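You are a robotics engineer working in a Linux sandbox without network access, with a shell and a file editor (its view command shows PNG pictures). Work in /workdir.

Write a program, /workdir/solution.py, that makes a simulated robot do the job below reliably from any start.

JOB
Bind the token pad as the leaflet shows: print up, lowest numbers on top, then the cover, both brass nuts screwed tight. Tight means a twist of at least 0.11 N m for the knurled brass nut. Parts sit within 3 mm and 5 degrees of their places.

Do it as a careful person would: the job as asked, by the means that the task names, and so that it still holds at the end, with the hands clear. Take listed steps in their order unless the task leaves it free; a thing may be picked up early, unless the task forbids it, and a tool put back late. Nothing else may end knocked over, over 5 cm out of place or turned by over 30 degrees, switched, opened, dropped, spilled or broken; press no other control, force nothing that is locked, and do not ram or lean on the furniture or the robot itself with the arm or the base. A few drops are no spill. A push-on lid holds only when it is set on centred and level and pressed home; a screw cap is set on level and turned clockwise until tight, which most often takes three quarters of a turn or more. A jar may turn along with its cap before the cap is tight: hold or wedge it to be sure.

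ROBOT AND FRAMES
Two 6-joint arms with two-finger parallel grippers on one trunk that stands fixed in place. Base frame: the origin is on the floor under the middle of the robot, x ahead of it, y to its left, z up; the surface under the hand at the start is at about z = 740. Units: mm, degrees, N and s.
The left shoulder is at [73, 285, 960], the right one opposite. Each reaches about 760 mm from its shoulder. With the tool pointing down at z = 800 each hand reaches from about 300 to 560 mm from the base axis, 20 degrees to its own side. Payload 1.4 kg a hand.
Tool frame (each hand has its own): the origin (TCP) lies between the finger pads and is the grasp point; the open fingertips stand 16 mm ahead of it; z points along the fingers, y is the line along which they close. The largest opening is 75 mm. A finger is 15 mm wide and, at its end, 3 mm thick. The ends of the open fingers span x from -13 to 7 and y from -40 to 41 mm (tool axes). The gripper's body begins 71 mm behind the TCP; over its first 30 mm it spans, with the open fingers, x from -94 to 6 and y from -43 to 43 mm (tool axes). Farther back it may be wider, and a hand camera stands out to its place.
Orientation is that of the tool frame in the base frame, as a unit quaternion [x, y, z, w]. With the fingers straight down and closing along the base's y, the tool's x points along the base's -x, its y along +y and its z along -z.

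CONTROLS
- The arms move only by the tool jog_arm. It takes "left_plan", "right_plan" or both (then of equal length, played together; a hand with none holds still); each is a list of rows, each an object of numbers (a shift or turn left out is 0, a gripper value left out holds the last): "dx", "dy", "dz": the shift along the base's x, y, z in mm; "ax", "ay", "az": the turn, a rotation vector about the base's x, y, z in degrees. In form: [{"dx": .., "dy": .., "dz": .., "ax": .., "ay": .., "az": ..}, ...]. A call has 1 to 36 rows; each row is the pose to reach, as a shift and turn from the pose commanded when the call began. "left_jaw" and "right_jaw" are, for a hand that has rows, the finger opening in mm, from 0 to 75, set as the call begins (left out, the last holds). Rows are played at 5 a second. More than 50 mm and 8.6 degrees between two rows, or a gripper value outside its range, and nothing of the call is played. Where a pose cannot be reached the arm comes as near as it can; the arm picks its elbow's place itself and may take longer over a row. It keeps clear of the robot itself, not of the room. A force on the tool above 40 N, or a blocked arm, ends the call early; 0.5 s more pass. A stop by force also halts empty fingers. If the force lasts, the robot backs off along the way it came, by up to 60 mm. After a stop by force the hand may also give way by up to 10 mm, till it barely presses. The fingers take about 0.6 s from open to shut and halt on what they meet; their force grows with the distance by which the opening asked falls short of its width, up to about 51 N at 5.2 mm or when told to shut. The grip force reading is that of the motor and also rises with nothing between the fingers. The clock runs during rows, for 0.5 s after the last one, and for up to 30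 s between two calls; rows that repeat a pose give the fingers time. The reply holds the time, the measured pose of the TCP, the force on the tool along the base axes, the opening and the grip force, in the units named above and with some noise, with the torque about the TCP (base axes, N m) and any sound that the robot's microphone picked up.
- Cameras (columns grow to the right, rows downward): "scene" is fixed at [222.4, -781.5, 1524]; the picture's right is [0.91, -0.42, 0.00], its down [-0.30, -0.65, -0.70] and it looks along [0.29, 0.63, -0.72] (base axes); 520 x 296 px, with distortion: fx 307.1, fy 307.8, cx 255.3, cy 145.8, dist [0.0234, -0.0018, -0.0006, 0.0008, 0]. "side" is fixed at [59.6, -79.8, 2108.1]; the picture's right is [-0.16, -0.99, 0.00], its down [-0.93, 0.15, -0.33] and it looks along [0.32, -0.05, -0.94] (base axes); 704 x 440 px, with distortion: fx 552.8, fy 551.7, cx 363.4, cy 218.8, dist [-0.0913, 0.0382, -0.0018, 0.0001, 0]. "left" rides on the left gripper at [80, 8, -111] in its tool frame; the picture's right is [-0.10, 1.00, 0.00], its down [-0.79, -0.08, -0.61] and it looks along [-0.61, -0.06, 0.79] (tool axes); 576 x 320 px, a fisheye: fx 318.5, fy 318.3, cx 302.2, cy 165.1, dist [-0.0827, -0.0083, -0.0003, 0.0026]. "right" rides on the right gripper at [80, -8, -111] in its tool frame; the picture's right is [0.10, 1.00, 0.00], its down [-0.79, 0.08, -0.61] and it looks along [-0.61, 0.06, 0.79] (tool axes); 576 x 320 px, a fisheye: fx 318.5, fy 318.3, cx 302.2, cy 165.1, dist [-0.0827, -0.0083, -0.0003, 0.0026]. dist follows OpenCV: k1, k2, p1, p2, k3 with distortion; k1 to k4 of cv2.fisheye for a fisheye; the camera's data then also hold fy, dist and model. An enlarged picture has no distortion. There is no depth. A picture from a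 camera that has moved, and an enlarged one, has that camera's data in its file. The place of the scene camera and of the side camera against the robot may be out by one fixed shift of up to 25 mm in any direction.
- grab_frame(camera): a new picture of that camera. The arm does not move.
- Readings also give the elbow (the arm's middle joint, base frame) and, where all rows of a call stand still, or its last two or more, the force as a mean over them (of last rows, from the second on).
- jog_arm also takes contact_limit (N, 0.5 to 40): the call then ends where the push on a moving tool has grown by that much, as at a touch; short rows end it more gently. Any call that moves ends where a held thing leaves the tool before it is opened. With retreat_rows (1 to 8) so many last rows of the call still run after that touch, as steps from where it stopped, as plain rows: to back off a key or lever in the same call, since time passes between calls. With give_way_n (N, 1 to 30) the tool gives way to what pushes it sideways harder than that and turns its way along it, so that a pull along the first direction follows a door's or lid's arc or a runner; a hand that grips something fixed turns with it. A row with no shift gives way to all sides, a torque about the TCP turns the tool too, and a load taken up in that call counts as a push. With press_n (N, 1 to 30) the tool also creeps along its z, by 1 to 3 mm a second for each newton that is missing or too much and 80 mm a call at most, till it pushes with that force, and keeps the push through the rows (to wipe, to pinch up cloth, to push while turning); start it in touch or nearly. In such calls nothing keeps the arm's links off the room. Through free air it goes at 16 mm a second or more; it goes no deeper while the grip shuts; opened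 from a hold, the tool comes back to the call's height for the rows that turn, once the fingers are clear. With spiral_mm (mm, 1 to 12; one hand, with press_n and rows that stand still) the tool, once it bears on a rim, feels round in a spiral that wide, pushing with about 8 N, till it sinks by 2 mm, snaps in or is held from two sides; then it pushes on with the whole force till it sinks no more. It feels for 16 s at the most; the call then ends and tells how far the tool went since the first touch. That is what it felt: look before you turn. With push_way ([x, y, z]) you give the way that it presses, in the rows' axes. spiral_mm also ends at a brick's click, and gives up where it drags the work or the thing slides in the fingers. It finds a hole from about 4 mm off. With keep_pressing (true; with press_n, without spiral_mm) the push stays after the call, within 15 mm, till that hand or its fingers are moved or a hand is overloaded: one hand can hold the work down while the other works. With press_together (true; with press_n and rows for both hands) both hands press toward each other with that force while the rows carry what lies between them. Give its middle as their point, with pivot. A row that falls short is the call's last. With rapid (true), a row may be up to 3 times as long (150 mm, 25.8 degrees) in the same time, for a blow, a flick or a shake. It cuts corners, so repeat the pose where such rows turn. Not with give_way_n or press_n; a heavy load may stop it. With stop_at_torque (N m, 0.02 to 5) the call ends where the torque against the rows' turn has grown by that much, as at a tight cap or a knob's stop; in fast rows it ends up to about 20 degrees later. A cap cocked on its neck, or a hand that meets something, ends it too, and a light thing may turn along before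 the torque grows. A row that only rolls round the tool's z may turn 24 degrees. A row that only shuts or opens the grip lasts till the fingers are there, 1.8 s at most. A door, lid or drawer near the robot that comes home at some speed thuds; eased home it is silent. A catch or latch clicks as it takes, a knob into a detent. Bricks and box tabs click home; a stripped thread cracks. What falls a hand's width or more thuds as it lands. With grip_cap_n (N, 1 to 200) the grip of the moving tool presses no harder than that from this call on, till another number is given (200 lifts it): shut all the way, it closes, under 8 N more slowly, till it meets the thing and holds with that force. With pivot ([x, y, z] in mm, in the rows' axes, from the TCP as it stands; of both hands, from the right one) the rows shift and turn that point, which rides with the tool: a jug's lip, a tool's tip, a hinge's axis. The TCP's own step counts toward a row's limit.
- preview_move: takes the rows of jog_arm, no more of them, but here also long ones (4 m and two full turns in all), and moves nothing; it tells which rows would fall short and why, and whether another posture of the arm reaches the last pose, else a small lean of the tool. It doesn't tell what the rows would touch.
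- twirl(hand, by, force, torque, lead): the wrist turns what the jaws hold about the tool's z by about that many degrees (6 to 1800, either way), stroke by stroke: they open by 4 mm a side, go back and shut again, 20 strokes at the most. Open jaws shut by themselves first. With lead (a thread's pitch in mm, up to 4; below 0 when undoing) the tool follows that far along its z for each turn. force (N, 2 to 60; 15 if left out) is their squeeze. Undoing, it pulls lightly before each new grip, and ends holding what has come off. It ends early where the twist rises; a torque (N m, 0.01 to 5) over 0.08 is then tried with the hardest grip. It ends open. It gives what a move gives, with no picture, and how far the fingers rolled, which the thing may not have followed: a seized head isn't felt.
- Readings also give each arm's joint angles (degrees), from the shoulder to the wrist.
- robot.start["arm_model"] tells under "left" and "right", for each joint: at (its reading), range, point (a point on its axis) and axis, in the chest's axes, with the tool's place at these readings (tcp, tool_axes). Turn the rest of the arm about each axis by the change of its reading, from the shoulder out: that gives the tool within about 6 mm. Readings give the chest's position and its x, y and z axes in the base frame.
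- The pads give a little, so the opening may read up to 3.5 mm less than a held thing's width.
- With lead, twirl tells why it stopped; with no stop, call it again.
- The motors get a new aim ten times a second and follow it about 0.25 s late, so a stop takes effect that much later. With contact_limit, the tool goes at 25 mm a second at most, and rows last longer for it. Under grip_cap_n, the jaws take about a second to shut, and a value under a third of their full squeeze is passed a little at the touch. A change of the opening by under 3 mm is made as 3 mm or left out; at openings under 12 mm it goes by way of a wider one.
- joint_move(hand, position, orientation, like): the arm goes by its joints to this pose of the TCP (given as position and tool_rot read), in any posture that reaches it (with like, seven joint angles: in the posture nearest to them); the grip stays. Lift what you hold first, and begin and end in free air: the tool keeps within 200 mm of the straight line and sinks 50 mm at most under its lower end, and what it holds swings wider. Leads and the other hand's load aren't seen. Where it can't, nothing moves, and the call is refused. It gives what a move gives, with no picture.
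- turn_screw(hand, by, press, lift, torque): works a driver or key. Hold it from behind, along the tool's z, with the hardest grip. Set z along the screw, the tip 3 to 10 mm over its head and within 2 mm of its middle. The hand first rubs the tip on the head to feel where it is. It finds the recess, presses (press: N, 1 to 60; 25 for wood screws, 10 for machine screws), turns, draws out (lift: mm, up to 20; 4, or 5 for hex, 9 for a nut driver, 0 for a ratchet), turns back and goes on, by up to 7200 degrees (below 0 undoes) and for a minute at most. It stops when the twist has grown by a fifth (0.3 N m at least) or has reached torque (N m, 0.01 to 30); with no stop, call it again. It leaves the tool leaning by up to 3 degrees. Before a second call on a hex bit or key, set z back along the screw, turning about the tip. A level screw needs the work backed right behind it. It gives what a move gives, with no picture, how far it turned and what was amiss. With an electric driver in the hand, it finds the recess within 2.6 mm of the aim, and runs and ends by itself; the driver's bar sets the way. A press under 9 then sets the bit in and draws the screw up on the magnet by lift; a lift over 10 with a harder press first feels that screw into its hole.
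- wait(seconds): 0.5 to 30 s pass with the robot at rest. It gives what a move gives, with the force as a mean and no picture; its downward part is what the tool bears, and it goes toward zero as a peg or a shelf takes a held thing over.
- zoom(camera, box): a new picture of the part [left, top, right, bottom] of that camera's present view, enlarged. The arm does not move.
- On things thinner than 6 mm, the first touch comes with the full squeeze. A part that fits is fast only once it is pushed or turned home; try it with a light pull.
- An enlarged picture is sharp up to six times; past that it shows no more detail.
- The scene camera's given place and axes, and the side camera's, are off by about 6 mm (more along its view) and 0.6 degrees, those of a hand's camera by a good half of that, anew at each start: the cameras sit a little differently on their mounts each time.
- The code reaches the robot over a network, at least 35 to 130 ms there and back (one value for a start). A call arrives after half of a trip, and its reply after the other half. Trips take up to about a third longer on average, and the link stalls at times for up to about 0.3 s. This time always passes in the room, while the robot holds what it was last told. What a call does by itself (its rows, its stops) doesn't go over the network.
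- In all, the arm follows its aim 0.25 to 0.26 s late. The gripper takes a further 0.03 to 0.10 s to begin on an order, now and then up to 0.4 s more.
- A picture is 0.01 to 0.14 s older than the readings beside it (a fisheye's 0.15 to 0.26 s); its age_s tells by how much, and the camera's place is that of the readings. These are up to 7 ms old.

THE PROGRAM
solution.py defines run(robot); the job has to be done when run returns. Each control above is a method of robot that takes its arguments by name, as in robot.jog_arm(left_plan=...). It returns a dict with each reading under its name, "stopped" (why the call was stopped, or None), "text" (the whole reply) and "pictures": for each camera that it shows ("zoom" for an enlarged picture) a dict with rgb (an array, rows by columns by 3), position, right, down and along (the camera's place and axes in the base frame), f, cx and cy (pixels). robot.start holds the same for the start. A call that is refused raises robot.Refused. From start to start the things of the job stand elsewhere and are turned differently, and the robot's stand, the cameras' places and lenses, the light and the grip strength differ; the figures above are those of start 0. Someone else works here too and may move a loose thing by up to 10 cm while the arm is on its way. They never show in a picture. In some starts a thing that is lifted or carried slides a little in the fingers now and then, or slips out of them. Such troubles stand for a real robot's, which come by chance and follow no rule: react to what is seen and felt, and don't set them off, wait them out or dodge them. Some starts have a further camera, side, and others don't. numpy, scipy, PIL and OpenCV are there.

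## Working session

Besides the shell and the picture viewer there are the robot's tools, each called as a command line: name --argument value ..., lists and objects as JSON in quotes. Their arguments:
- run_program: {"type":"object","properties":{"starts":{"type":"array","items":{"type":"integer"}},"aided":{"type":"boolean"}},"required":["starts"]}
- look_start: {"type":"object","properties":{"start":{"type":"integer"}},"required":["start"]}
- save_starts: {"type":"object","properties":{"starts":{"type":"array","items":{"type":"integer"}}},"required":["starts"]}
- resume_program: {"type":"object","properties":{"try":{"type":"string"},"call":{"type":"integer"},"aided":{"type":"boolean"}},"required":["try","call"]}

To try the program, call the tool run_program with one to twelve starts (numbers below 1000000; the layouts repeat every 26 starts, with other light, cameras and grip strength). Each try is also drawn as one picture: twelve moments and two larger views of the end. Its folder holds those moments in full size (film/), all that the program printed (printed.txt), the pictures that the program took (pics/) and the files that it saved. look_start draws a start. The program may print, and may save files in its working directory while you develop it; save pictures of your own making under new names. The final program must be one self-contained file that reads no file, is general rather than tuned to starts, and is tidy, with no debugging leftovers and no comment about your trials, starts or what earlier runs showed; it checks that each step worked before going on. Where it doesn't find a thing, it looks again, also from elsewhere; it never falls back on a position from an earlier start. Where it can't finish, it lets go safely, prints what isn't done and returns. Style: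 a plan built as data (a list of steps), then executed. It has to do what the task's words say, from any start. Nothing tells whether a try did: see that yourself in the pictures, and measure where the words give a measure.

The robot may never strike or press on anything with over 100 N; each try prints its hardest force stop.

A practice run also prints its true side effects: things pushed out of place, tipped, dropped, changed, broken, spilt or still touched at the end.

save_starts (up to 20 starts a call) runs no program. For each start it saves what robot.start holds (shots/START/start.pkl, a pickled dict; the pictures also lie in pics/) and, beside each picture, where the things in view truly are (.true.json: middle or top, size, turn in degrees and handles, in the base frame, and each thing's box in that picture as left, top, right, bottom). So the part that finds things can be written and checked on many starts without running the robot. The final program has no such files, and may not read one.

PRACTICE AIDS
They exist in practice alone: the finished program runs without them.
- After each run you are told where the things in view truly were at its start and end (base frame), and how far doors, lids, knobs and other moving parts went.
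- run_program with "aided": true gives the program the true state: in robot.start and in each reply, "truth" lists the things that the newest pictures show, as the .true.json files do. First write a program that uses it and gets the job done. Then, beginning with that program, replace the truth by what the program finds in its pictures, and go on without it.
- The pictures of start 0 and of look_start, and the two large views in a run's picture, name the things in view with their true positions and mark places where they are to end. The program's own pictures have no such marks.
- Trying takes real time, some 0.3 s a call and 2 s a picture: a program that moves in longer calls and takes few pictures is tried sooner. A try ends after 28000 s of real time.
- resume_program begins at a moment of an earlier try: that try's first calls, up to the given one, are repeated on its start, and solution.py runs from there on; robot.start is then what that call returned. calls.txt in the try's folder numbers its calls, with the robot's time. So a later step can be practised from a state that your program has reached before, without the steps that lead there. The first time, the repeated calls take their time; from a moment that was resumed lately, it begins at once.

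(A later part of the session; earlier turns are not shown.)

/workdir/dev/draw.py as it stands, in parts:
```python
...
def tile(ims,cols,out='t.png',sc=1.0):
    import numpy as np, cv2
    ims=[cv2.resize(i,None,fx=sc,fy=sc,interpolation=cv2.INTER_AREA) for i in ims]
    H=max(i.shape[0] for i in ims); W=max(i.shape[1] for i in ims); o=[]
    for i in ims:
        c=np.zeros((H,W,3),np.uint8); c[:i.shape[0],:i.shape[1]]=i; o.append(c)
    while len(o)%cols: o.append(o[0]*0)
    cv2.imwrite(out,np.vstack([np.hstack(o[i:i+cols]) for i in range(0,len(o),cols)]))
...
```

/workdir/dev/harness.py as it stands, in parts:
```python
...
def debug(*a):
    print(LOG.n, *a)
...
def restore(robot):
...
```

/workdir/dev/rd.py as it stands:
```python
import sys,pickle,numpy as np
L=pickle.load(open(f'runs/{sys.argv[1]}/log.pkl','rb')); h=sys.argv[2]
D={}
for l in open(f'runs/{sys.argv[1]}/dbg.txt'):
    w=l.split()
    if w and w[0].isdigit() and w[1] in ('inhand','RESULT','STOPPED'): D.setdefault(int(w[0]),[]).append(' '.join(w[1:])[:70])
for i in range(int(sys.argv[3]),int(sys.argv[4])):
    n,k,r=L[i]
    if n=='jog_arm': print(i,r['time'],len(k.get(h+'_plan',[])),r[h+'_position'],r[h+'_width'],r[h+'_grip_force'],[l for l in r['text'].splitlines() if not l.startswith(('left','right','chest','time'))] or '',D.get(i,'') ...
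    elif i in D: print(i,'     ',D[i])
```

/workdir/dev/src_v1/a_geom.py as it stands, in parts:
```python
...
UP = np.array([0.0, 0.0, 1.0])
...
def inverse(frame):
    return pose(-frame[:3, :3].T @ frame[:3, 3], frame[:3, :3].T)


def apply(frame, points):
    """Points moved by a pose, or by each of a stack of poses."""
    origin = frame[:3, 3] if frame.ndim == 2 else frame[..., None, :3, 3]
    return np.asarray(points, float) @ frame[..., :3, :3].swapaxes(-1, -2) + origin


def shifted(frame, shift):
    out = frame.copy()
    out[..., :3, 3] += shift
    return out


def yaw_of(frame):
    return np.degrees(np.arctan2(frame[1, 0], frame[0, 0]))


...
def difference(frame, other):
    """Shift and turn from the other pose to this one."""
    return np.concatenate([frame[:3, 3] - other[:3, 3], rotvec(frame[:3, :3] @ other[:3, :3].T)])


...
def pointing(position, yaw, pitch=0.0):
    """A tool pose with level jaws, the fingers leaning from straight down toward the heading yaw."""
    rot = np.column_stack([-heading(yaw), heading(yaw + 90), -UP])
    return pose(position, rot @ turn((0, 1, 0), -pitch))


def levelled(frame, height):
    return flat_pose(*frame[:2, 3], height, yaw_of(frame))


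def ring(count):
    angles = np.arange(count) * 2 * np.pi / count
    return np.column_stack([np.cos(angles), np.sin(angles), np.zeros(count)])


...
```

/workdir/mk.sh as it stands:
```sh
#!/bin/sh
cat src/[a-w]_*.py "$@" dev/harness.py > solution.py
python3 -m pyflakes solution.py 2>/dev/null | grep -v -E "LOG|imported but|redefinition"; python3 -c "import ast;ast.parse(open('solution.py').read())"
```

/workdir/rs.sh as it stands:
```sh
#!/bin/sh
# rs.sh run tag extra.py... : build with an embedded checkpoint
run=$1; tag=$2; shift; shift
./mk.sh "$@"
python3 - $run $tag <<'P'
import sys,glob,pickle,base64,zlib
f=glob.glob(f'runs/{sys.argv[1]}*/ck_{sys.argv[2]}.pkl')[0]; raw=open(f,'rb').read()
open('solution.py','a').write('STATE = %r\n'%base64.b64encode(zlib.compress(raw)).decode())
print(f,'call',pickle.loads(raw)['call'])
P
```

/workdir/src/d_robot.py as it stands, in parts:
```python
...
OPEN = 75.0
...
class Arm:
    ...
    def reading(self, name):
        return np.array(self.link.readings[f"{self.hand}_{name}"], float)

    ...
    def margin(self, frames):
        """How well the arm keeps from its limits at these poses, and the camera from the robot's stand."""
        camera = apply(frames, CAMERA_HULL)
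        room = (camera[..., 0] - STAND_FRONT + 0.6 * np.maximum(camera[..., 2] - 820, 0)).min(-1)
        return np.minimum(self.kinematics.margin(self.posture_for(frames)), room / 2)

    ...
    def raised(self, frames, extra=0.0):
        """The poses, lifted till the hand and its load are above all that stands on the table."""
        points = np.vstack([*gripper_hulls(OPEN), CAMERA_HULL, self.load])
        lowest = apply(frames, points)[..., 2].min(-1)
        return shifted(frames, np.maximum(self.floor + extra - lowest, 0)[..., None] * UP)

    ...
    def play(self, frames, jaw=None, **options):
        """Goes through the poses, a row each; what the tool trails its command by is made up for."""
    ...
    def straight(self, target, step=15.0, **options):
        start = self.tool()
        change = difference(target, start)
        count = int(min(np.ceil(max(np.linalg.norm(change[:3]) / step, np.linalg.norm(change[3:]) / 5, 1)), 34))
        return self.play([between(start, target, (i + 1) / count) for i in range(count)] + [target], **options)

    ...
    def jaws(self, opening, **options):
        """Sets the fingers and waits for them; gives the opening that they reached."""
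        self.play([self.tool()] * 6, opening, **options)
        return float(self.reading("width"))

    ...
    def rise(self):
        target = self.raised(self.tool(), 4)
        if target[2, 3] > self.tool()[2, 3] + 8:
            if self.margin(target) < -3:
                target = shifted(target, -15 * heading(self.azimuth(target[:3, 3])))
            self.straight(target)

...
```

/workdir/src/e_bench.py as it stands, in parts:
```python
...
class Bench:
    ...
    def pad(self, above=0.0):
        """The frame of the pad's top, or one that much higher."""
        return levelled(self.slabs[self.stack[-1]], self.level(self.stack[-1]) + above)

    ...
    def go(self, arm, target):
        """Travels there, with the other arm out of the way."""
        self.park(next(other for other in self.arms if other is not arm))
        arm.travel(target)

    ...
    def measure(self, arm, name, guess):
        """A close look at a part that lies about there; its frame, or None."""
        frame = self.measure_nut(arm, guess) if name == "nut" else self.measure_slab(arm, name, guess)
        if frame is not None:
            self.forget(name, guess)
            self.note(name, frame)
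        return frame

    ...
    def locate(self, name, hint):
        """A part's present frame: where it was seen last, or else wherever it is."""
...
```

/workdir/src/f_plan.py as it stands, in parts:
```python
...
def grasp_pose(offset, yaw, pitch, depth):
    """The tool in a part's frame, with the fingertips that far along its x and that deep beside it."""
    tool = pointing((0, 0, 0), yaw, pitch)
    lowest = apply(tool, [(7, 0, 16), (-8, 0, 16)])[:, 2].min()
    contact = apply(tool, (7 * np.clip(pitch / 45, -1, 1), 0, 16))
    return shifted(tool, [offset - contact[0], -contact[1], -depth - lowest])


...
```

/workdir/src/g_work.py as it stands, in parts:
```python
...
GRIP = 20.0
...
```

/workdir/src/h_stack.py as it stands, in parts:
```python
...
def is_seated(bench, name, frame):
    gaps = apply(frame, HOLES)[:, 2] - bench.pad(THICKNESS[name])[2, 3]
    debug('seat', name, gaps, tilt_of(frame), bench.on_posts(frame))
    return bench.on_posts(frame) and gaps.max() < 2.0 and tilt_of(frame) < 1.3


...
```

View /workdir/dev/t.png

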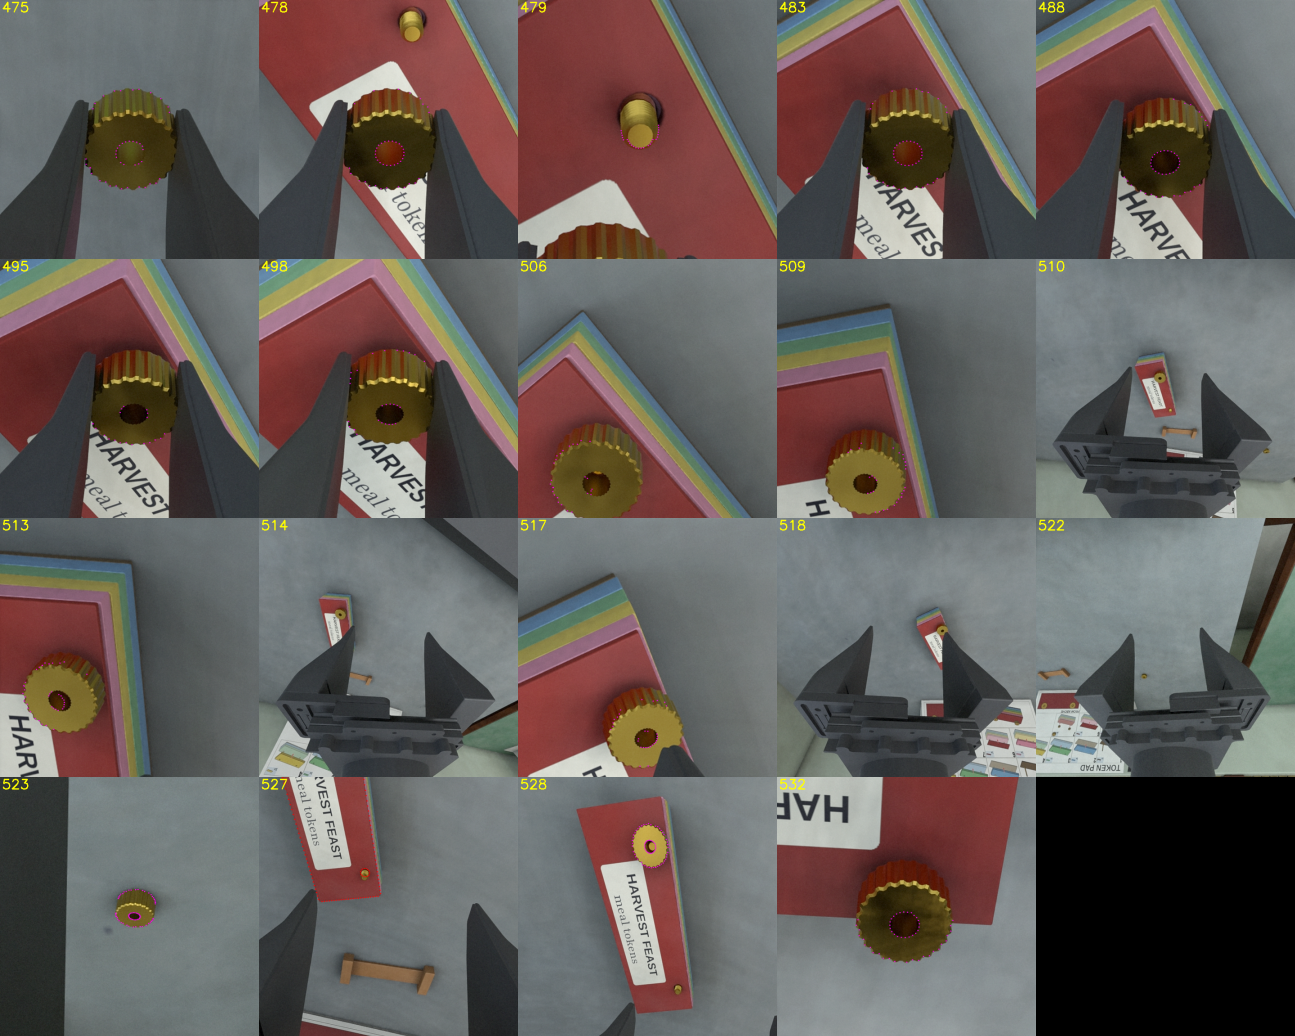

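```bash
cd /workdir; n=$(grep -n "isn't down on the cover" runs/033_start11/dbg.txt | head -1 | cut -d: -f1); tail -n +$((n-6)) runs/033_start11/dbg.txt | grep -v -E " (cal|settle|sink) " | cut -c1-125 | head -70
```

```text
650 tighten 2 0.202 [-3.1 -0.9 25.3] [ 388.17 -116.58  802.63]
654 tighten 3 0.285 [-2.7 -0.7 25.9] [ 388.84 -116.14  802.04]
661 fit right cover True [1.   0.79 0.84 1.   0.12 0.56] [ 435.21 -152.79  788.57] -13.61 tilt 1.08 [0.85 1.  ]
662 round [ 387.34 -125.91  803.47] tilt 0.0 score 0.67 found 0.61 err 0.231
Trouble: the nut isn't down on the cover
665 fit right cover True [1.   0.79 0.86 0.95 0.   0.62] [ 435.36 -152.5   788.45] -13.76 tilt 0.71 [0.87 0.5 ]
666 round [ 388.2  -125.63  803.07] tilt 0.0 score 0.7 found 0.61 err 0.21
671 round [494.16 297.83 751.  ] tilt 0.0 score 0.88 found 1.0 err 0.088
671 move nut False left 13 grip [0.  0.  7.5] 320 0 to [340.  90. 751.] 0
674 round [493.89 297.82 751.  ] tilt 0.0 score 0.83 found 0.86 err 0.151
677 round [494.13 297.95 751.  ] tilt 0.0 score 0.9 found 1.0 err 0.139
679 at grasp [-1.38  0.26 -1.49 -0.04  0.21 -0.42] [-1.3  0.2  1.2]
680 shut [-1.58  0.36 -2.29  0.21  0.24  0.05] 20.7 15.9
684 round [492.42 297.25 828.33] tilt 0.68 score 0.92 found 0.79 err 0.147
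684 inhand [ 0.05  0.08  1.01  0.04  0.11 -0.  ]
Trouble: the nut slipped from the left hand
690 fit right cover True [1.   0.67 0.86 0.98 0.   0.69] [ 435.46 -152.12  788.27] -13.76 tilt 0.7 [0.86 0.5 ]
691 round [ 388.33 -125.25  802.88] tilt 0.0 score 0.7 found 0.6 err 0.188
697 round [481.3  270.38 751.  ] tilt 0.0 score 0.88 found 0.99 err 0.066
697 move nut False left 11 grip [0.  0.  7.5] 20 0 to [340.  90. 751.] 40
700 round [481.32 269.8  751.  ] tilt 0.0 score 0.84 found 0.89 err 0.069
703 round [481.47 270.34 751.  ] tilt 0.0 score 0.88 found 0.97 err 0.067
705 at grasp [ 1.45 -0.34  0.76  0.   -0.1   0.14] [-0.2  1.7  1.4]
706 shut [ 0.46  0.36 -1.63  0.09  0.03  0.03] 21.1 15.8
Trouble: the nut slipped from the left hand
713 fit right cover True [0.96 0.67 0.86 0.95 0.   0.56] [ 435.65 -152.    788.43] -13.71 tilt 0.69 [0.87 0.5 ]
714 round [ 388.64 -125.04  803.02] tilt 0.0 score 0.7 found 0.61 err 0.194
718 round [489.26 228.67 751.  ] tilt 0.0 score 0.8 found 1.0 err 0.18
719 round [489.3  228.57 751.  ] tilt 0.0 score 0.88 found 1.0 err 0.152
719 move nut False left 10 grip [0.  0.  7.5] 320 0 to [340.  90. 751.] 0
722 round [489.5  228.84 751.  ] tilt 0.0 score 0.86 found 0.92 err 0.176
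725 round [490.05 228.72 751.  ] tilt 0.0 score 0.93 found 1.0 err 0.134
727 at grasp [-1.13  0.59 -0.43 -0.05 -0.01  0.08] [-7.8  1.9  1. ]
728 shut [-1.12  0.4  -1.94 -0.01  0.1  -0.03] 19.9 17.0
732 round [487.04 229.29 827.04] tilt 0.69 score 0.93 found 0.72 err 0.15
732 inhand [-0.05  0.04 -0.07 -0.    0.    0.  ]
735 round [343.2   88.58 830.82] tilt 0.69 score 0.93 found 0.71 err 0.111
735 inhand [-0.01 -0.02 -0.06 -0.    0.    0.  ]
737 lowered [-0.36 -0.81 -0.    0.15 -0.12  0.11] [-0.1  0.7  0.1]
742 round [339.12  90.39 751.  ] tilt 0.0 score 0.82 found 0.9 err 0.114
742 move nut True right 0 grip [0.  0.  7.5] 140 0 to [ 389.16 -123.08  806.  ] -80
747 round [338.2   89.17 751.  ] tilt 0.0 score 0.86 found 0.86 err 0.18
750 round [337.83  89.01 751.  ] tilt 0.0 score 0.92 found 0.99 err 0.121
751 at grasp [-0.28 -1.38 -1.96 -0.23  0.43  0.01] [-1.1 -0.7  1.4]
752 shut [ 0.23 -0.89 -1.92 -0.07  0.24 -0.2 ] 19.9 16.3
756 round [336.1   86.3  827.35] tilt 0.57 score 0.91 found 0.74 err 0.135
756 inhand [-0.14 -0.17  0.84  0.   -0.    0.  ]
759 round [ 399.41 -110.78  832.64] tilt 1.13 score 0.82 found 0.67 err 0.112
759 inhand [ 0.29  0.35 -0.1   0.    0.    0.  ]
760 round [ 395.89 -115.92  795.  ] tilt 0.0 score 0.53 found 0.4 err 0.078
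761 fit right cover True [1.   1.   0.84 1.   0.   0.62] [ 436.22 -152.1   786.33] -13.93 tilt 0.52 [0.86 0.86]
764 round [ 400.75 -113.32  823.92] tilt 0.24 score 0.7 found 0.57 err 0.068
764 inhand [-0.13 -0.12  0.17 -0.01  0.12 -0.  ]
765 round [ 389.91 -123.52  795.  ] tilt 0.0 score 0.68 found 0.64 err 0.184
766 fit right cover True [1.   1.   0.82 1.   0.   0.62] [ 436.28 -151.89  786.27] -13.92 tilt 0.59 [0.87 0.92]
769 round [ 399.22 -112.33  823.55] tilt 0.21 score 0.75 found 0.68 err 0.095
769 inhand [-0.07 -0.24 -0.18  0.    0.   -0.  ]
770 round [ 390.08 -123.79  795.  ] tilt 0.0 score 0.69 found 0.52 err 0.083
771 fit right cover True [1.   1.   0.82 1.   0.   0.5 ] [ 435.92 -152.27  786.43] -13.94 tilt 0.49 [0.88 0.78]
774 round [ 399.91 -114.03  825.57] tilt 0.53 score 0.7 found 0.61 err 0.079
774 inhand [ 0.01  0.02 -0.07  0.    0.   -0.  ]
775 round [ 389.31 -123.15  795.  ] tilt 0.0 score 0.66 found 0.52 err 0.098
776 fit right cover True [1.   1.   0.82 1.   0.   0.56] [ 436.22 -151.92  786.57] -13.9 tilt 0.56 [0.88 0.61]
Trouble: the nut doesn't go onto the post
779 round [459.42 -30.83 821.87] tilt 0.39 score 0.89 found 0.72 err 0.128
779 inhand [-0.22 -0.25 -0.23  0.    0.    0.  ]
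781 lowered [-0.35  0.24  1.47  0.18  0.18 -0.03] [0.3 0.5 0.8]
787 round [460.3  -30.15 751.  ] tilt 0.0 score 0.86 found 0.85 err 0.111
790 fit right cover True [1.   0.67 0.86 1.   0.   0.5 ] [ 435.71 -152.27  788.22] -13.74 tilt 0.65 [0.87 0.5 ]
791 round [ 388.65 -125.36  802.8 ] tilt 0.0 score 0.71 found 0.61 err 0.194
```

```bash
cd /workdir && for s in 0 2 5 8; do echo == $s; grep -E "RESULT|seat|Trouble|move|CHECK" runs/033_start$s/dbg.txt | sed -n '1,/CHECKPOINT cover6/p' | cut -c1-120 | sed -n '/CHECKPOINT pink/,$p'; done
```

```text
== 0
334 CHECKPOINT pink5 334
337 seat cover [-29.72 -29.42] 0.4076432859934214 False
337 move cover False right 99 grip [ 6.17 -1.54  9.26] 166 45 to [430. -60. 743.] -160
360 move cover True right 0 grip [ 0.   0.  12.5] 180 0 to [ 495.92 -213.71  786.7 ] 100
386 RESULT cover PASS [5.06 5.05] [-1.3  1.3  0.8]
394 seat cover [2.74 2.86] 3.6752200402362525 True
Trouble: the cover doesn't lie flat on the pad
397 seat cover [2.65 2.81] 3.7128863242021852 True
397 move cover True right 17 grip [ 0.   0.  12.5] 360 0 to [ 496.25 -213.31  786.7 ] 100
423 RESULT cover PASS [6.9  6.72] [-0.4  0.6 -0.3]
431 seat cover [-0.18 -0.39] 0.37959096366449846 True
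432 CHECKPOINT cover6 432
== 2
274 CHECKPOINT pink5 274
277 seat cover [-28.83 -28.67] 0.21248074169858677 False
277 move cover False right 50 grip [ 6.36 -0.    9.26] 180 45 to [ 490. -150.  743.] 120
301 move cover True right 5 grip [-0.99  0.   13.46] 180 8 to [ 316.53 -334.43  786.7 ] 104
328 RESULT cover PASS [5.34 5.52] [0.1 0.  1.5]
335 seat cover [2.82 2.83] 4.087118230629721 True
Trouble: the cover doesn't lie flat on the pad
338 seat cover [3.12 3.85] 4.012611925455174 True
338 move cover True right 5 grip [ 0.   0.  12.5] 180 0 to [ 317.44 -335.48  786.7 ] 105
364 RESULT cover PASS [6.15 6.15] [-0.4 -0.8  1. ]
371 seat cover [2.62 2.51] 3.838082308025707 True
Trouble: the cover doesn't lie flat on the pad
374 seat cover [2.91 3.79] 4.06422856458834 True
374 move cover True right 4 grip [ 0.   0.  12.5] 180 0 to [ 317.65 -335.55  786.7 ] 104
398 RESULT cover PASS [4.89 4.68] [0.  0.3 1.1]
406 seat cover [-0.37 -0.44] 0.04944837878606908 True
407 CHECKPOINT cover6 407
== 5
288 CHECKPOINT pink5 288
292 seat cover [-29.51 -29.83] 0.17741394562033638 False
292 move cover False left 40 grip [-6.36  0.    9.26] 360 45 to [310.  60. 743.] -120
315 move cover True right 0 grip [ 0.   0.  12.5] 180 0 to [399.81 -91.13 786.7 ] 175
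Trouble: the cover has slid to the fingers' ends
348 seat cover [-44.18 -44.1 ] 0.1827661441584344 False
348 move cover True right 0 grip [ 0.   0.  12.5] 180 0 to [401.43 -91.7  786.7 ] 175
Trouble: the cover has slid to the fingers' ends
380 seat cover [-44.12 -43.98] 0.17728742317212937 False
380 move cover True right 0 grip [ 0.   0.  12.5] 180 0 to [401.09 -91.59 786.7 ] 175
Trouble: the cover has slid to the fingers' ends
412 seat cover [-44.15 -44.04] 0.1671252630736361 False
412 move cover True right 0 grip [ 0.   0.  12.5] 180 0 to [401.32 -91.48 786.7 ] 175
Trouble: the cover has slid to the fingers' ends
445 seat cover [-44.11 -43.93] 0.20890178608531984 False
445 move cover True right 0 grip [ 0.   0.  12.5] 180 0 to [401.36 -91.69 786.7 ] 175
Trouble: the cover has slid to the fingers' ends
479 seat cover [-44.37 -44.25] 0.19660354253740384 False
479 move cover True right 0 grip [ 0.   0.  12.5] 180 0 to [401.45 -91.79 786.7 ] 175
Trouble: the cover has slid to the fingers' ends
513 seat cover [-44.44 -44.32] 0.14034411349229506 False
513 move cover True right 0 grip [ 0.   0.  12.5] 180 0 to [401.39 -91.76 786.7 ] 175
540 RESULT cover PASS [5.55 5.36] [ 0.7 -0.2  1.4]
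548 seat cover [0.09 0.2 ] 0.07196679904811536 True
549 CHECKPOINT cover6 549
== 8
293 CHECKPOINT pink5 293
297 seat cover [-29.42 -29.88] 0.38391712024319147 False
297 move cover True right 30 grip [22.02 -0.   10.31] 180 16 to [370.8  -68.38 786.7 ] -126
329 RESULT cover FAIL [2.24 2.99] [0.4 0.2 3.7]
348 RESULT cover FAIL [2.15 2.24] [ 0.  -0.4  4.2]
366 RESULT cover FAIL [1.58 2.15] [0.9 0.7 1. ]
381 RESULT cover FAIL [2.62 2.67] [-1.2 -0.8  2.4]
Trouble: the cover doesn't go onto the posts
397 seat cover [-43.78 -43.62] 0.3674055672180471 False
397 move cover True right 0 grip [ 0.   0.  12.5] 180 0 to [372.22 -67.9  786.7 ] -126
428 RESULT cover PASS [6.32 5.95] [ 0.1 -0.6 -0.3]
436 seat cover [2.68 2.8 ] 3.4226728985858617 True
Trouble: the cover doesn't lie flat on the pad
439 seat cover [2.62 3.35] 3.314670963366676 True
439 move cover True right 0 grip [ 0.   0.  12.5] 180 0 to [371.8  -68.51 786.7 ] -126
466 RESULT cover PASS [4.64 3.91] [-0.1 -0.8 -0.2]
472 seat cover [-0.3  -0.19] 0.14004014528669465 True
473 CHECKPOINT cover6 473
```

```bash
cd /workdir/dev && cat common.py tile.py; cat t_round.py | head -40; cd ..; awk '$1>=297 && $1<=350' runs/033_start8/dbg.txt | grep -v -E " (cal) " | cut -c1-150 | head -50;  python3 dev/rd.py 033_start8 right 324 333 | cut -c1-250
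```

```text
import pickle, json, glob, os, sys
def lib(*names):
    g={}
    for n in names: exec(compile(open(f'/workdir/src/{n}.py').read(),f'src/{n}.py','exec'),g)
    return g
def shot(s):
    d=pickle.load(open(f'/workdir/shots/{s}/start.pkl','rb'))
    T={}
    for f in glob.glob(f'/workdir/shots/{s}/pics/*.true.json'):
        for t in json.load(open(f))['things']: T[(t['name'],tuple(t['centre']))]=t
    return d,list(T.values())
def load(run):
    import cv2
    d=glob.glob(f'/workdir/runs/{run}*')[0]
    L=pickle.load(open(d+'/log.pkl','rb'))
    files=sorted([f for f in glob.glob(d+'/pics/*.png') if not os.path.basename(f).startswith('000_')], key=lambda f:int(os.path.basename(f).split('_')[0]))
    ps=[p for n,k,r in L[1:] for c,p in r.get('pictures',{}).items()]
    if len(ps)!=len(files): print('picture count differs',len(ps),len(files))
    for p,f in zip(ps[::-1],files[::-1]): p['file']=f
    for c,p in L[0][2]['pictures'].items(): p['file']=d+f'/pics/000_{c}.png'
    return L
def pic(L,n,cam=None):
    import cv2
    ps=L[n][2]['pictures']; p=dict(ps[cam] if cam else list(ps.values())[0])
    p['rgb']=cv2.imread(p['file'])[:,:,::-1].copy()
    return p
import sys, cv2, numpy as np
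# usage: tile.py out cols scale files...
out,cols,sc=sys.argv[1],int(sys.argv[2]),float(sys.argv[3])
ims=[cv2.imread(f) for f in sys.argv[4:]]
ims=[cv2.resize(i,None,fx=sc,fy=sc,interpolation=cv2.INTER_AREA) for i in ims]
H=max(i.shape[0] for i in ims); W=max(i.shape[1] for i in ims)
o=[]
for f,i in zip(sys.argv[4:],ims):
    c=np.zeros((H,W,3),np.uint8); c[:i.shape[0],:i.shape[1]]=i
    cv2.putText(c,f.split('/')[-1][:-4],(4,14),0,0.45,(0,255,255),1); o.append(c)
while len(o)%cols: o.append(o[0]*0)
cv2.imwrite(out,np.vstack([np.hstack(o[i:i+cols]) for i in range(0,len(o),cols)]))
from v2 import *
np.set_printoptions(suppress=True,precision=2,linewidth=190)
ims=[];im=None
def dr(view,frame,targets,score,found,errors):
    im=view.rgb[:,:,::-1].astype(np.uint8).copy()
    for p in targets: cv2.circle(im,(int(p[0]*16),int(p[1]*16)),24,(255,0,255),-1,cv2.LINE_AA,4)
    ims.append(im); print('   score',round(float(score),2),'found',round(found,2),'err',np.median(abs(errors)).round(3),'sil',errors[:48].mean().round(3),'bore',errors[48:].mean().round(3) if len(errors)>48 else '')
G['debug_round']=dr
for run in ('010_start0','010_start6','010_start3'):
    L=load(run)
    for n in range(60,80):
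        r=L[n][2]
        if 'view' not in r or 'fits' in r or L[n][1]['box'][2]-L[n][1]['box'][0]>150: continue
        v=getview(L,n); ray=v.ray(np.array([288,288.])); g=pose(v.pose[:3,3]+ray*(746-v.pose[2,3])/ray[2]+5*UP)
        f=fit_round(v,g,NUT_PROFILE,(20,20,10,.3,.3,.01))
        print(run,n,None if f is None else (f[:3,3],round(tilt_of(f),2)))
tile(ims,5,sc=0.5)
297 fit left cover True [1.   0.88 0.91 1.   1.   1.  ] [524.47 -53.09 756.96] -105.84 tilt 0.38 [0.96 1.  ]
297 seat cover [-29.42 -29.88] 0.38391712024319147 False
297 move cover True right 30 grip [22.02 -0.   10.31] 180 16 to [370.8  -68.38 786.7 ] -126
301 fit right cover True [1. 1. 1. 1. 1. 1.] [525.38 -53.75 756.53] -106.15 tilt 0.26 [0.95 0.97]
304 fit right cover True [1. 1. 1. 1. 1. 1.] [525.44 -53.33 756.47] -106.14 tilt 0.26 [0.96 1.  ]
305 at grasp [-0.16 -0.29  0.33 -0.02  0.08 -0.13] [-0.4 -0.1  1.1]
306 shut [-0.73 -1.34 -4.07 -0.05  0.5  -0.13] 53.4 16.5
310 fit right cover True [0.96 1.   0.61 0.73 1.   0.75] [524.33 -53.17 831.53] -106.73 tilt 0.68 []
310 inhand [ 0.02  0.05  0.35  0.01  0.07 -0.65]
313 fit right cover True [1.   1.   0.64 0.7  1.   1.  ] [322.26   3.89 823.57] -126.11 tilt 1.08 []
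313 inhand [-0.06 -0.35  0.49  0.04  0.02  0.06]
314 round [416.02 -35.76 795.  ] tilt 0.0 score 0.84 found 1.0 err 0.114
315 round [ 355.4  -119.56  795.  ] tilt 0.0 score 0.79 found 1.0 err 0.074
315 posts 103.42669407439035 [ 1.88  0.84 -0.64]
316 settle True [ 0.7  -2.07 -0.33  1.07 -2.34 -0.67]
317 settle True [ 0.83 -0.61 -0.49  0.53 -0.39  0.19]
318 settle True [-0.26 -0.72  1.08 -0.35 -0.65  0.64]
319 settle False [0.01 0.92 1.29 0.1  0.86 0.78]
320 settle False [-1.59  0.12 -1.36 -1.48  0.04 -1.51]
321 settle False [1.02 1.4  1.14 1.08 1.36 0.73]
322 settle False [-0.33 -0.83 -0.33 -0.27 -0.87 -0.75]
323 settle False [-0.05 -1.13  0.68 -0.14 -1.07  0.25]
324 settle True [ 0.23  0.59 -0.25  0.61  0.31 -0.14]
326 fit right cover True [1.   1.   0.64 0.73 0.88 1.  ] [373.31 -67.08 801.5 ] -125.6 tilt 0.32 []
326 inhand [-0.2   0.17 -0.23 -0.08 -0.05  0.02]
329 fit right cover True [0.96 1.   0.61 0.73 0.88 1.  ] [372.82 -66.69 794.82] -126.02 tilt 0.49 []
329 inhand [-0.07  0.22  0.05  0.05  0.18 -0.01]
329 RESULT cover FAIL [2.24 2.99] [0.4 0.2 3.7]
334 fit right cover True [1.   1.   0.64 0.73 0.94 1.  ] [323.57  -5.97 842.26] -125.89 tilt 0.74 []
334 inhand [ 0.3  -0.18 -0.03 -0.08 -0.01  0.07]
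335 round [416.23 -35.91 795.  ] tilt 0.0 score 0.84 found 1.0 err 0.069
336 round [ 355.26 -119.89  795.  ] tilt 0.0 score 0.82 found 1.0 err 0.15
336 posts 103.77736769849723 [-0.42 -0.32 -0.29]
337 settle True [ 0.36 -0.77  0.2   0.23 -0.67  0.  ]
338 settle True [-1.5  -0.98 -0.76 -1.38 -1.07 -0.29]
339 settle False [1.28 0.41 0.4  1.24 0.43 0.68]
340 settle False [-0.9  -0.38  0.31 -0.79 -0.46  0.59]
341 settle False [ 0.9  -0.11 -1.2   0.86 -0.08 -0.93]
342 settle True [-1.33  0.3   1.28 -1.16  0.18  0.9 ]
343 settle False [0.59 0.27 0.37 0.76 0.14 0.  ]
345 fit right cover True [0.96 1.   0.61 0.7  1.   0.94] [373.04 -67.59 802.5 ] -125.99 tilt 0.2 []
345 inhand [-0.12  0.05  0.12  0.05 -0.06 -0.13]
348 fit right cover True [0.96 1.   0.64 0.7  1.   0.94] [371.8  -67.93 795.51] -125.94 tilt 0.06 []
348 inhand [ 0.04 -0.07  0.01 -0.05  0.01  0.04]
348 RESULT cover FAIL [2.15 2.24] [ 0.  -0.4  4.2]
324 517.2 19 [355.0, -89.4, 805.7] 53.4 16.1  
326       ['inhand [-0.2 0.17 -0.23 -0.08 -0.05 0.02]']
327 521.3 12 [354.1, -88.8, 798.9] 53.4 16.9  
329       ['inhand [-0.07 0.22 0.05 0.05 0.18 -0.01]', 'RESULT cover FAIL [2.24 2.99] [0.4 0.2 3.7]']
330 525.1 10 [351.0, -90.1, 813.9] 53.4 16.4  
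331 526.3 3 [352.6, -89.7, 833.7] 53.4 16.6  
332 528.9 10 [307.1, -30.1, 846.9] 53.4 16.8  
```

```bash
cd /workdir/dev && python3 v2.py 033_start8 3 0.7 1.3 326 329 348 428 436 472; cd ..; awk '$1>=422 && $1<=437' runs/033_start8/dbg.txt | grep -v -E " (cal) " | cut -c1-150;  awk '$1>=464 && $1<=473' runs/033_start8/dbg.txt | grep -v -E " (cal) " | cut -c1-150
```

```text
422 settle True [-1.17  0.48 -0.59 -1.38  0.64 -0.84]
423 settle False [-0.07 -0.22  1.63 -0.28 -0.06  1.39]
425 fit right cover True [1.   1.   0.61 0.75 0.81 0.88] [371.88 -68.65 803.38] -126.04 tilt 0.3 []
425 inhand [ 0.18 -0.11 -0.29 -0.04  0.07  0.02]
428 fit right cover True [1.   1.   0.64 0.75 0.38 0.5 ] [371.8  -68.51 791.61] -125.63 tilt 0.21 []
428 inhand [-0.18 -0.1  -0.02 -0.05  0.   -0.  ]
428 RESULT cover PASS [6.32 5.95] [ 0.1 -0.6 -0.3]
429 lowered [0.45 0.51 2.61 0.02 0.1  0.11] [-0.5  1.4  2.6]
430 sink 3.1 [ 0.2  -0.21 -0.2 ] [-0.3  1.   3.4]
431 sink 2.9 [-0.2   0.31 -0.1 ] [0.8 1.3 3.9]
436 fit right cover True [1.   1.   1.   1.   0.38 0.38] [372.3  -68.74 788.69] -125.7 tilt 3.45 [0.95 1.  ]
436 seat cover [2.68 2.8 ] 3.4226728985858617 True
466 fit right cover True [0.58 1.   0.59 0.73 0.69 0.88] [373.07 -69.26 792.27] -126.04 tilt 0.49 []
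466 inhand [-0.16  0.1   0.14 -0.05 -0.06 -0.12]
466 RESULT cover PASS [4.64 3.91] [-0.1 -0.8 -0.2]
467 lowered [-0.48  0.32 -0.42  0.15  0.11  0.15] [0.5 1.1 1.4]
472 fit right cover True [1.   1.   1.   1.   0.25 0.44] [371.05 -68.73 786.47] -126.31 tilt 0.15 [0.93 1.  ]
472 seat cover [-0.3  -0.19] 0.14004014528669465 True
473 CHECKPOINT cover6 473
```

View /workdir/dev/t.png

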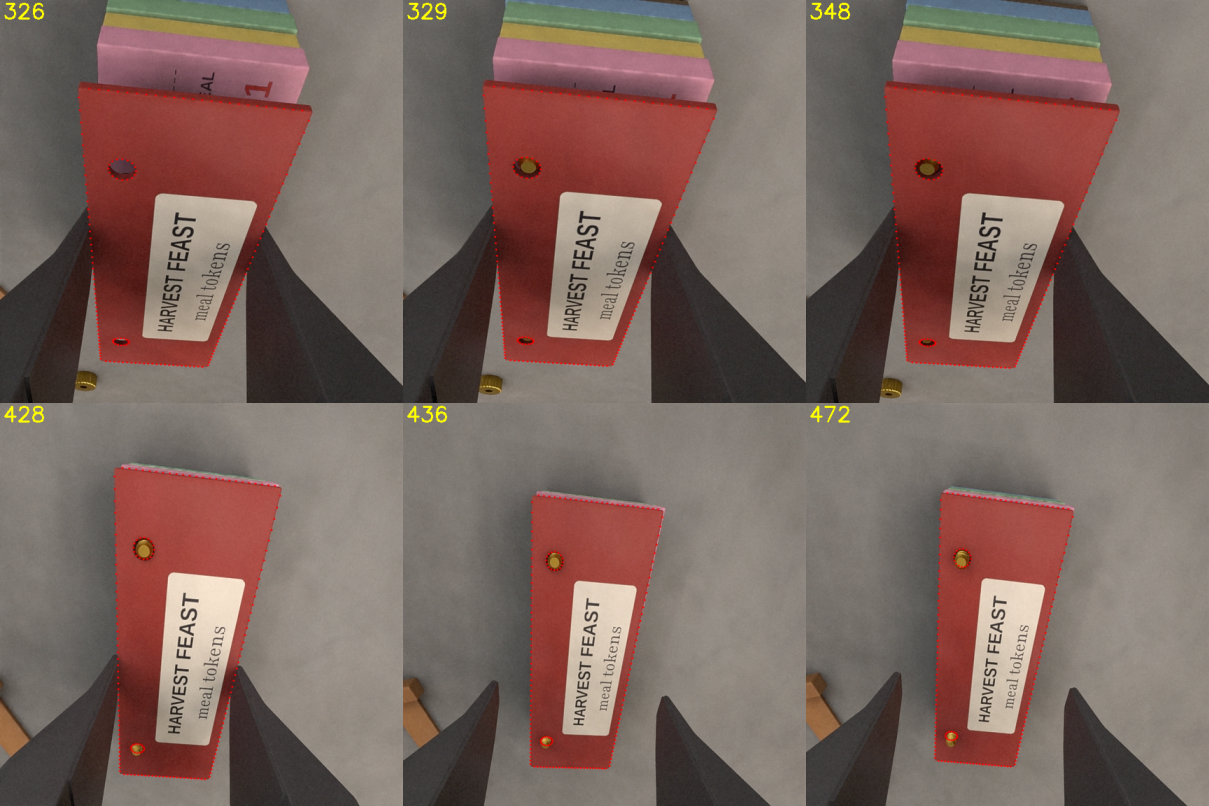

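```bash
cd /workdir && cat > dev/p1.py <<'E'
def run(robot):
    b = restore(robot)
    name='cover'
    b.slabs[name]=b.pad(3)
    frame=b.measure(b.arms[1],name,b.slabs[name]); is_seated(b,name,frame)
    for press,radius in ((2,2.0),(3,3.0),(4,4.0),(7,4.0)):
        spot = apply(frame, (0, 10, 0))
        tools = np.array([pointing(spot + 16*UP, yaw_of(frame) + yaw) for yaw in range(0, 360, 90)])
        margins=np.array([arm.margin(tools) for arm in b.arms]); h,i=np.unravel_index(margins.argmax(),margins.shape)
        arm,tool=b.arms[h],tools[i]
        b.go(arm, arm.raised(tool)); arm.jaws(0, grip_cap_n=GRIP)
        arm.straight(shifted(tool, 6*UP), 5)
        low=shifted(tool,-press*UP)
        arm.straight(low, 2); debug('touch', difference(arm.tool(),tool), arm.reading('wrist_force'))
        low=shifted(arm.tool(),0*UP)
        arm.play([shifted(low, radius*p) for p in np.tile(ring(8),(2,1))]+[low]); debug('rub', difference(arm.tool(),tool), arm.reading('wrist_force'))
        arm.straight(shifted(arm.tool(), 25*UP), 6); arm.jaws(OPEN); arm.rise()
        frame=b.measure(arm,name,frame)
        if frame is None: frame=b.locate(name,b.pad(3))
        if is_seated(b,name,frame): break
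E
./rs.sh 033_start2 pink5 dev/p1.py
```

```text
runs/033_start2/ck_pink5.pkl call 274
```

resume_program --try "033_start2" --call 335

```text
start 2: the program ran to its end; ended at 642 s after 42 calls; force stops 0; side effects: none; picture: runs/035_start2/film.png
truly, at the start (base frame, mm): back board middle [316.0, -337.0, 767.0], turned 105.0 degrees; blue token wad middle [452.0, -141.0, 745.0], turned 34.0 degrees; green token wad middle [487.0, -300.0, 745.0], turned -138.0 degrees; yellow token wad middle [472.0, 51.0, 745.0], turned -65.0 degrees; pink token wad middle [638.0, -368.0, 745.0], turned -108.0 degrees; red pad cover middle [628.0, -160.0, 755.0], turned -111.0 degrees; knurled brass nut middle [564.0, 122.0, 745.0], turned -25.0 degrees; knurled brass nut middle [567.0, -490.0, 745.0], turned 15.0 degrees
truly, at the end (base frame, mm): back board middle [324.0, -335.0, 767.0], turned 105.0 degrees; blue token wad middle [324.0, -335.0, 749.0], turned 105.0 degrees; green token wad middle [323.0, -335.0, 759.0], turned 105.0 degrees; yellow token wad middle [324.0, -336.0, 769.0], turned 105.0 degrees; pink token wad middle [324.0, -335.0, 779.0], turned 105.0 degrees; red pad cover middle [325.0, -336.0, 787.0], turned 105.0 degrees; knurled brass nut middle [564.0, 122.0, 745.0], turned -25.0 degrees; knurled brass nut middle [567.0, -490.0, 745.0], turned 15.0 degrees; cover rest middle [628.0, -160.0, 747.0], turned -111.0 degrees
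real 82 calls 42
```

resume_program --try "033_start2" --call 371

```text
start 2: the program ran to its end; ended at 694 s after 40 calls; force stops 0; side effects: none; picture: runs/036_start2/film.png
truly, at the start (base frame, mm): back board middle [316.0, -337.0, 767.0], turned 105.0 degrees; blue token wad middle [452.0, -141.0, 745.0], turned 34.0 degrees; green token wad middle [487.0, -300.0, 745.0], turned -138.0 degrees; yellow token wad middle [472.0, 51.0, 745.0], turned -65.0 degrees; pink token wad middle [638.0, -368.0, 745.0], turned -108.0 degrees; red pad cover middle [628.0, -160.0, 755.0], turned -111.0 degrees; knurled brass nut middle [564.0, 122.0, 745.0], turned -25.0 degrees; knurled brass nut middle [567.0, -490.0, 745.0], turned 15.0 degrees
truly, at the end (base frame, mm): back board middle [324.0, -335.0, 767.0], turned 105.0 degrees; blue token wad middle [324.0, -335.0, 749.0], turned 105.0 degrees; green token wad middle [324.0, -335.0, 759.0], turned 105.0 degrees; yellow token wad middle [325.0, -336.0, 769.0], turned 105.0 degrees; pink token wad middle [324.0, -335.0, 779.0], turned 105.0 degrees; red pad cover middle [325.0, -336.0, 787.0], turned 105.0 degrees; knurled brass nut middle [564.0, 122.0, 745.0], turned -25.0 degrees; knurled brass nut middle [567.0, -490.0, 745.0], turned 15.0 degrees; cover rest middle [628.0, -160.0, 747.0], turned -111.0 degrees
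real 82 calls 40
```

```bash
cd /workdir && for r in 035 036; do grep -v " cal " runs/${r}_start2/dbg.txt | cut -c1-150; done
```

```text
2 fit right cover True [1.   1.   1.   1.   0.56 0.5 ] [ 316.95 -335.55  788.52] 104.46 tilt 4.11 [0.96 1.  ]
2 seat cover [2.82 2.79] 4.031717947820114 True
6 touch [ 0.4   0.15  0.17  0.06  0.02 -0.14] [-2.  -0.9  3.7]
7 rub [ 0.4  -0.23  0.18  0.16  0.15 -0.14] [ 1.6 -0.4  3.8]
12 fit right cover True [0.71 0.83 1.   0.64 0.69 0.44] [ 317.86 -335.82  788.79] 104.65 tilt 4.07 [0.42 0.5 ]
12 seat cover [3.07 3.52] 4.069484001722103 True
16 touch [ 0.23 -0.08 -0.54  0.08 -0.09  0.29] [-0.8 -1.1  3.7]
17 rub [ 0.24 -0.45 -0.54  0.08 -0.09 -0.18] [ 0.1 -0.2  4.2]
22 fit right cover True [0.71 0.88 1.   0.64 0.69 0.5 ] [ 317.56 -336.57  788.52] 104.45 tilt 4.14 [0.42 0.5 ]
22 seat cover [2.9 3.2] 4.136552419671887 True
26 touch [ 0.94 -0.14 -0.29 -0.03 -0.11 -0.09] [ 0.9 -0.3  5. ]
27 rub [ 0.95 -0.51 -0.17  0.3   0.06 -0.1 ] [ 1.8 -0.2  5. ]
32 fit right cover True [0.71 0.83 1.   0.61 0.62 0.5 ] [ 317.54 -336.2   788.74] 104.62 tilt 4.13 [0.41 0.5 ]
32 seat cover [2.95 3.57] 4.131917817706313 True
36 touch [ 0.76 -0.   -0.7  -0.27 -0.14 -0.14] [-0.1 -0.1  8. ]
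37 rub [ 1.17  0.5  -0.65  0.49  0.31  0.19] [ 0.8 -1.1  8. ]
42 fit right cover True [0.71 0.88 1.   0.64 0.69 0.56] [ 317.96 -336.58  788.71] 104.67 tilt 4.1 [0.42 0.5 ]
42 seat cover [2.95 3.49] 4.099070415758899 True
real 82 calls 42
2 fit right cover True [1.   1.   1.   1.   0.44 0.38] [ 318.1  -334.56  788.61] 104.61 tilt 4.17 [0.94 1.  ]
2 seat cover [3.03 2.85] 4.11246471069921 True
6 touch [ 1.22 -0.19  0.14 -0.06  0.01  0.06] [-0.5 -1.2  2.7]
7 rub [ 1.11 -0.38  0.02 -0.16 -0.12  0.06] [ 0.7 -0.3  3.3]
11 fit right cover True [0.67 0.83 1.   0.61 0.5  0.62] [ 317.86 -336.38  788.51] 104.51 tilt 4.24 [0.39 0.5 ]
11 seat cover [2.7  3.43] 4.239822684217322 True
15 touch [ 0.58 -0.53 -0.03  0.   -0.32 -0.08] [0.1 0.5 2. ]
16 rub [ 0.69 -0.62 -0.1   0.2  -0.07 -0.08] [-0.1 -0.6  1.9]
20 fit right cover True [0.67 0.83 1.   0.61 0.56 0.56] [ 318.01 -336.04  788.46] 104.53 tilt 4.2 [0.4 0.5]
20 seat cover [2.76 3.24] 4.1963332564201075 True
24 touch [ 1.14 -0.59 -0.24 -0.03 -0.1   0.14] [0.1 0.3 3.8]
25 rub [ 1.34  0.01 -0.34  0.31 -0.05 -0.09] [ 1.4 -0.3  4.7]
30 fit right cover True [0.71 0.83 1.   0.64 0.56 0.5 ] [ 317.72 -336.44  788.61] 104.48 tilt 4.18 [0.4 0.5]
30 seat cover [2.95 3.35] 4.1849615281489285 True
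34 touch [ 1.24 -0.38 -0.59 -0.03 -0.1  -0.15] [0.3 0.7 6.4]
35 rub [ 1.34 -0.18 -0.58  0.18  0.05 -0.27] [1.  0.  8.1]
40 fit right cover True [0.71 0.83 1.   0.64 0.56 0.5 ] [ 317.66 -336.95  788.56] 104.42 tilt 4.23 [0.39 0.5 ]
40 seat cover [2.9  3.33] 4.230838360100173 True
real 82 calls 40
```

```bash
cd /workdir && cat > dev/p1.py <<'E'
def run(robot):
    b = restore(robot)
    name='cover'
    b.slabs[name]=b.pad(3)
    frame=b.measure(b.arms[1],name,b.slabs[name]); is_seated(b,name,frame)
    for press,way in WAYS:
        spot = apply(frame, (0, 5, 0))
        tools = np.array([pointing(spot + 16*UP, yaw_of(frame) + yaw) for yaw in range(0, 360, 180)])
        margins=np.array([arm.margin(tools) for arm in b.arms]); h,i=np.unravel_index(margins.argmax(),margins.shape)
        arm,tool=b.arms[h],tools[i]
        if way is None:
            tool=levelled(frame, b.pad(3)[2,3])@grasp_pose(0,180*i,0,press)
            b.go(arm, arm.raised(tool)); arm.straight(tool,4); arm.jaws(0, grip_cap_n=GRIP); debug('squeezed', arm.reading('width'))
            arm.jaws(OPEN); arm.straight(shifted(arm.tool(), 25*UP), 6); arm.rise()
        else:
            b.go(arm, arm.raised(tool)); arm.jaws(0, grip_cap_n=GRIP)
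            arm.straight(shifted(tool, 6*UP), 5)
            low=shifted(tool,-press*UP)
            arm.straight(low, 2); debug('touch', difference(arm.tool(),tool), arm.reading('wrist_force'))
            arm.straight(shifted(arm.tool(), levelled(frame,0)[:3,:3]@(*way,0)), 2); debug('rub', way, apply(inverse(frame),arm.tool()[:3,3]), arm.reading('wrist_force'))
            arm.straight(shifted(arm.tool(), 25*UP), 6); arm.jaws(OPEN); arm.rise()
        frame=b.locate(name,frame)
        t={th['name'][:3]:th['centre'] for th in LOG.log[-1][2]['truth'] if 'nut' not in th['name'] and th['name'][:3] in('red','pin','bac')}; debug(t)
        if is_seated(b,name,frame): break
WAYS=((3,(0,10)),(3,(0,-10)),(3,(10,0)),(3,(-10,0)),(14,None),(8,(0,14)))
E
./rs.sh 033_start2 pink5 dev/p1.py
```

```text
runs/033_start2/ck_pink5.pkl call 274
```

resume_program --try "033_start2" --call 335 --aided true

```text
start 2: the program ran to its end; ended at 703 s after 65 calls; force stops 0; side effects: none; picture: runs/037_start2/film.png
truly, at the start (base frame, mm): back board middle [316.0, -337.0, 767.0], turned 105.0 degrees; blue token wad middle [452.0, -141.0, 745.0], turned 34.0 degrees; green token wad middle [487.0, -300.0, 745.0], turned -138.0 degrees; yellow token wad middle [472.0, 51.0, 745.0], turned -65.0 degrees; pink token wad middle [638.0, -368.0, 745.0], turned -108.0 degrees; red pad cover middle [628.0, -160.0, 755.0], turned -111.0 degrees; knurled brass nut middle [564.0, 122.0, 745.0], turned -25.0 degrees; knurled brass nut middle [567.0, -490.0, 745.0], turned 15.0 degrees
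truly, at the end (base frame, mm): back board middle [324.0, -335.0, 767.0], turned 105.0 degrees; blue token wad middle [325.0, -334.0, 749.0], turned 105.0 degrees; green token wad middle [324.0, -334.0, 759.0], turned 105.0 degrees; yellow token wad middle [325.0, -335.0, 769.0], turned 105.0 degrees; pink token wad middle [324.0, -334.0, 779.0], turned 105.0 degrees; red pad cover middle [324.0, -335.0, 785.0], turned 105.0 degrees; knurled brass nut middle [564.0, 122.0, 745.0], turned -25.0 degrees; knurled brass nut middle [567.0, -490.0, 745.0], turned 15.0 degrees; cover rest middle [628.0, -160.0, 747.0], turned -111.0 degrees
real 113 calls 65
```

```bash
cd /workdir && for r in 037; do grep -v " cal " runs/${r}_start2/dbg.txt | cut -c1-150; done
```

```text
2 fit right cover True [1.   1.   1.   1.   0.56 0.44] [ 317.05 -335.43  788.66] 104.46 tilt 4.17 [0.96 0.97]
2 seat cover [2.88 3.02] 4.095441571595666 True
6 touch [ 1.2  -0.49 -0.58 -0.07 -0.21 -0.1 ] [-1.   1.2  3.8]
7 rub (0, 10) [-0.89  6.79 15.31] [ 2.5 -0.5  1.6]
13 fit right cover True [1.   0.33 1.   1.   0.5  0.88] [ 317.91 -336.72  789.19] 104.47 tilt 4.09 [0.91 1.  ]
13 {'bac': [324.0, -335.0, 767.0], 'pin': [324.0, -334.0, 779.0], 'red': [325.0, -336.0, 787.0]}
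13 seat cover [3.36 4.03] 4.090369294798603 True
17 touch [ 0.94 -1.55 -1.23  0.11 -0.18 -0.09] [-0.4  0.6  2.1]
18 rub (0, -10) [ 0.05  2.99 15.02] [-2.3 -0.9  2.7]
23 fit right cover True [1.   0.33 1.   1.   0.88 0.75] [ 318.45 -336.58  789.12] 104.46 tilt 4.04 [0.91 1.  ]
23 {'bac': [324.0, -335.0, 767.0], 'pin': [325.0, -334.0, 779.0], 'red': [325.0, -335.0, 787.0]}
23 seat cover [3.36 3.87] 4.035601767019375 True
27 touch [-0.49  0.23 -0.82  0.21  0.16 -0.32] [-0.3  0.5  3.4]
28 rub (10, 0) [ 2.44  5.68 15.02] [ 0.4 -3.3  3.8]
34 fit right cover True [1.   0.38 0.98 1.   0.62 0.69] [ 318.37 -336.42  788.91] 104.46 tilt 4.02 [0.89 1.  ]
34 {'bac': [324.0, -335.0, 767.0], 'pin': [325.0, -334.0, 779.0], 'red': [325.0, -335.0, 787.0]}
34 seat cover [3.13 3.67] 4.019924528911157 True
38 touch [ 0.68 -0.34 -0.79 -0.04  0.2   0.1 ] [-0.9 -1.4  2.3]
39 rub (-10, 0) [-2.88  6.48 14.8 ] [-1.7  2.   3.3]
45 fit right cover True [1.   0.38 1.   1.   0.69 0.81] [ 318.43 -336.47  789.12] 104.49 tilt 4.1 [0.91 1.  ]
45 {'bac': [324.0, -335.0, 767.0], 'pin': [325.0, -334.0, 779.0], 'red': [325.0, -335.0, 787.0]}
45 seat cover [3.31 3.96] 4.103678954640927 True
48 squeezed 53.8
54 fit right cover True [1.   0.33 1.   1.   0.62 0.56] [ 317.87 -336.68  789.29] 104.36 tilt 4.07 [0.89 1.  ]
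54 {'bac': [324.0, -335.0, 767.0], 'pin': [324.0, -334.0, 779.0], 'red': [325.0, -336.0, 787.0]}
54 seat cover [3.5  4.09] 4.0749749020097195 True
58 touch [ 0.98 -0.25 -1.62  0.17 -0.09  0.18] [-3.3 -0.1  7.1]
59 rub (0, 14) [-1.82  7.3  14.05] [2.  0.1 5.1]
65 fit right cover True [1.   0.33 1.   1.   0.38 0.38] [ 317.38 -336.58  787.45] 104.36 tilt 0.85 [0.89 1.  ]
65 {'bac': [324.0, -335.0, 767.0], 'pin': [324.0, -334.0, 779.0], 'red': [324.0, -335.0, 785.0]}
65 seat cover [0.53 1.23] 0.8211273985566594 True
real 113 calls 65
```

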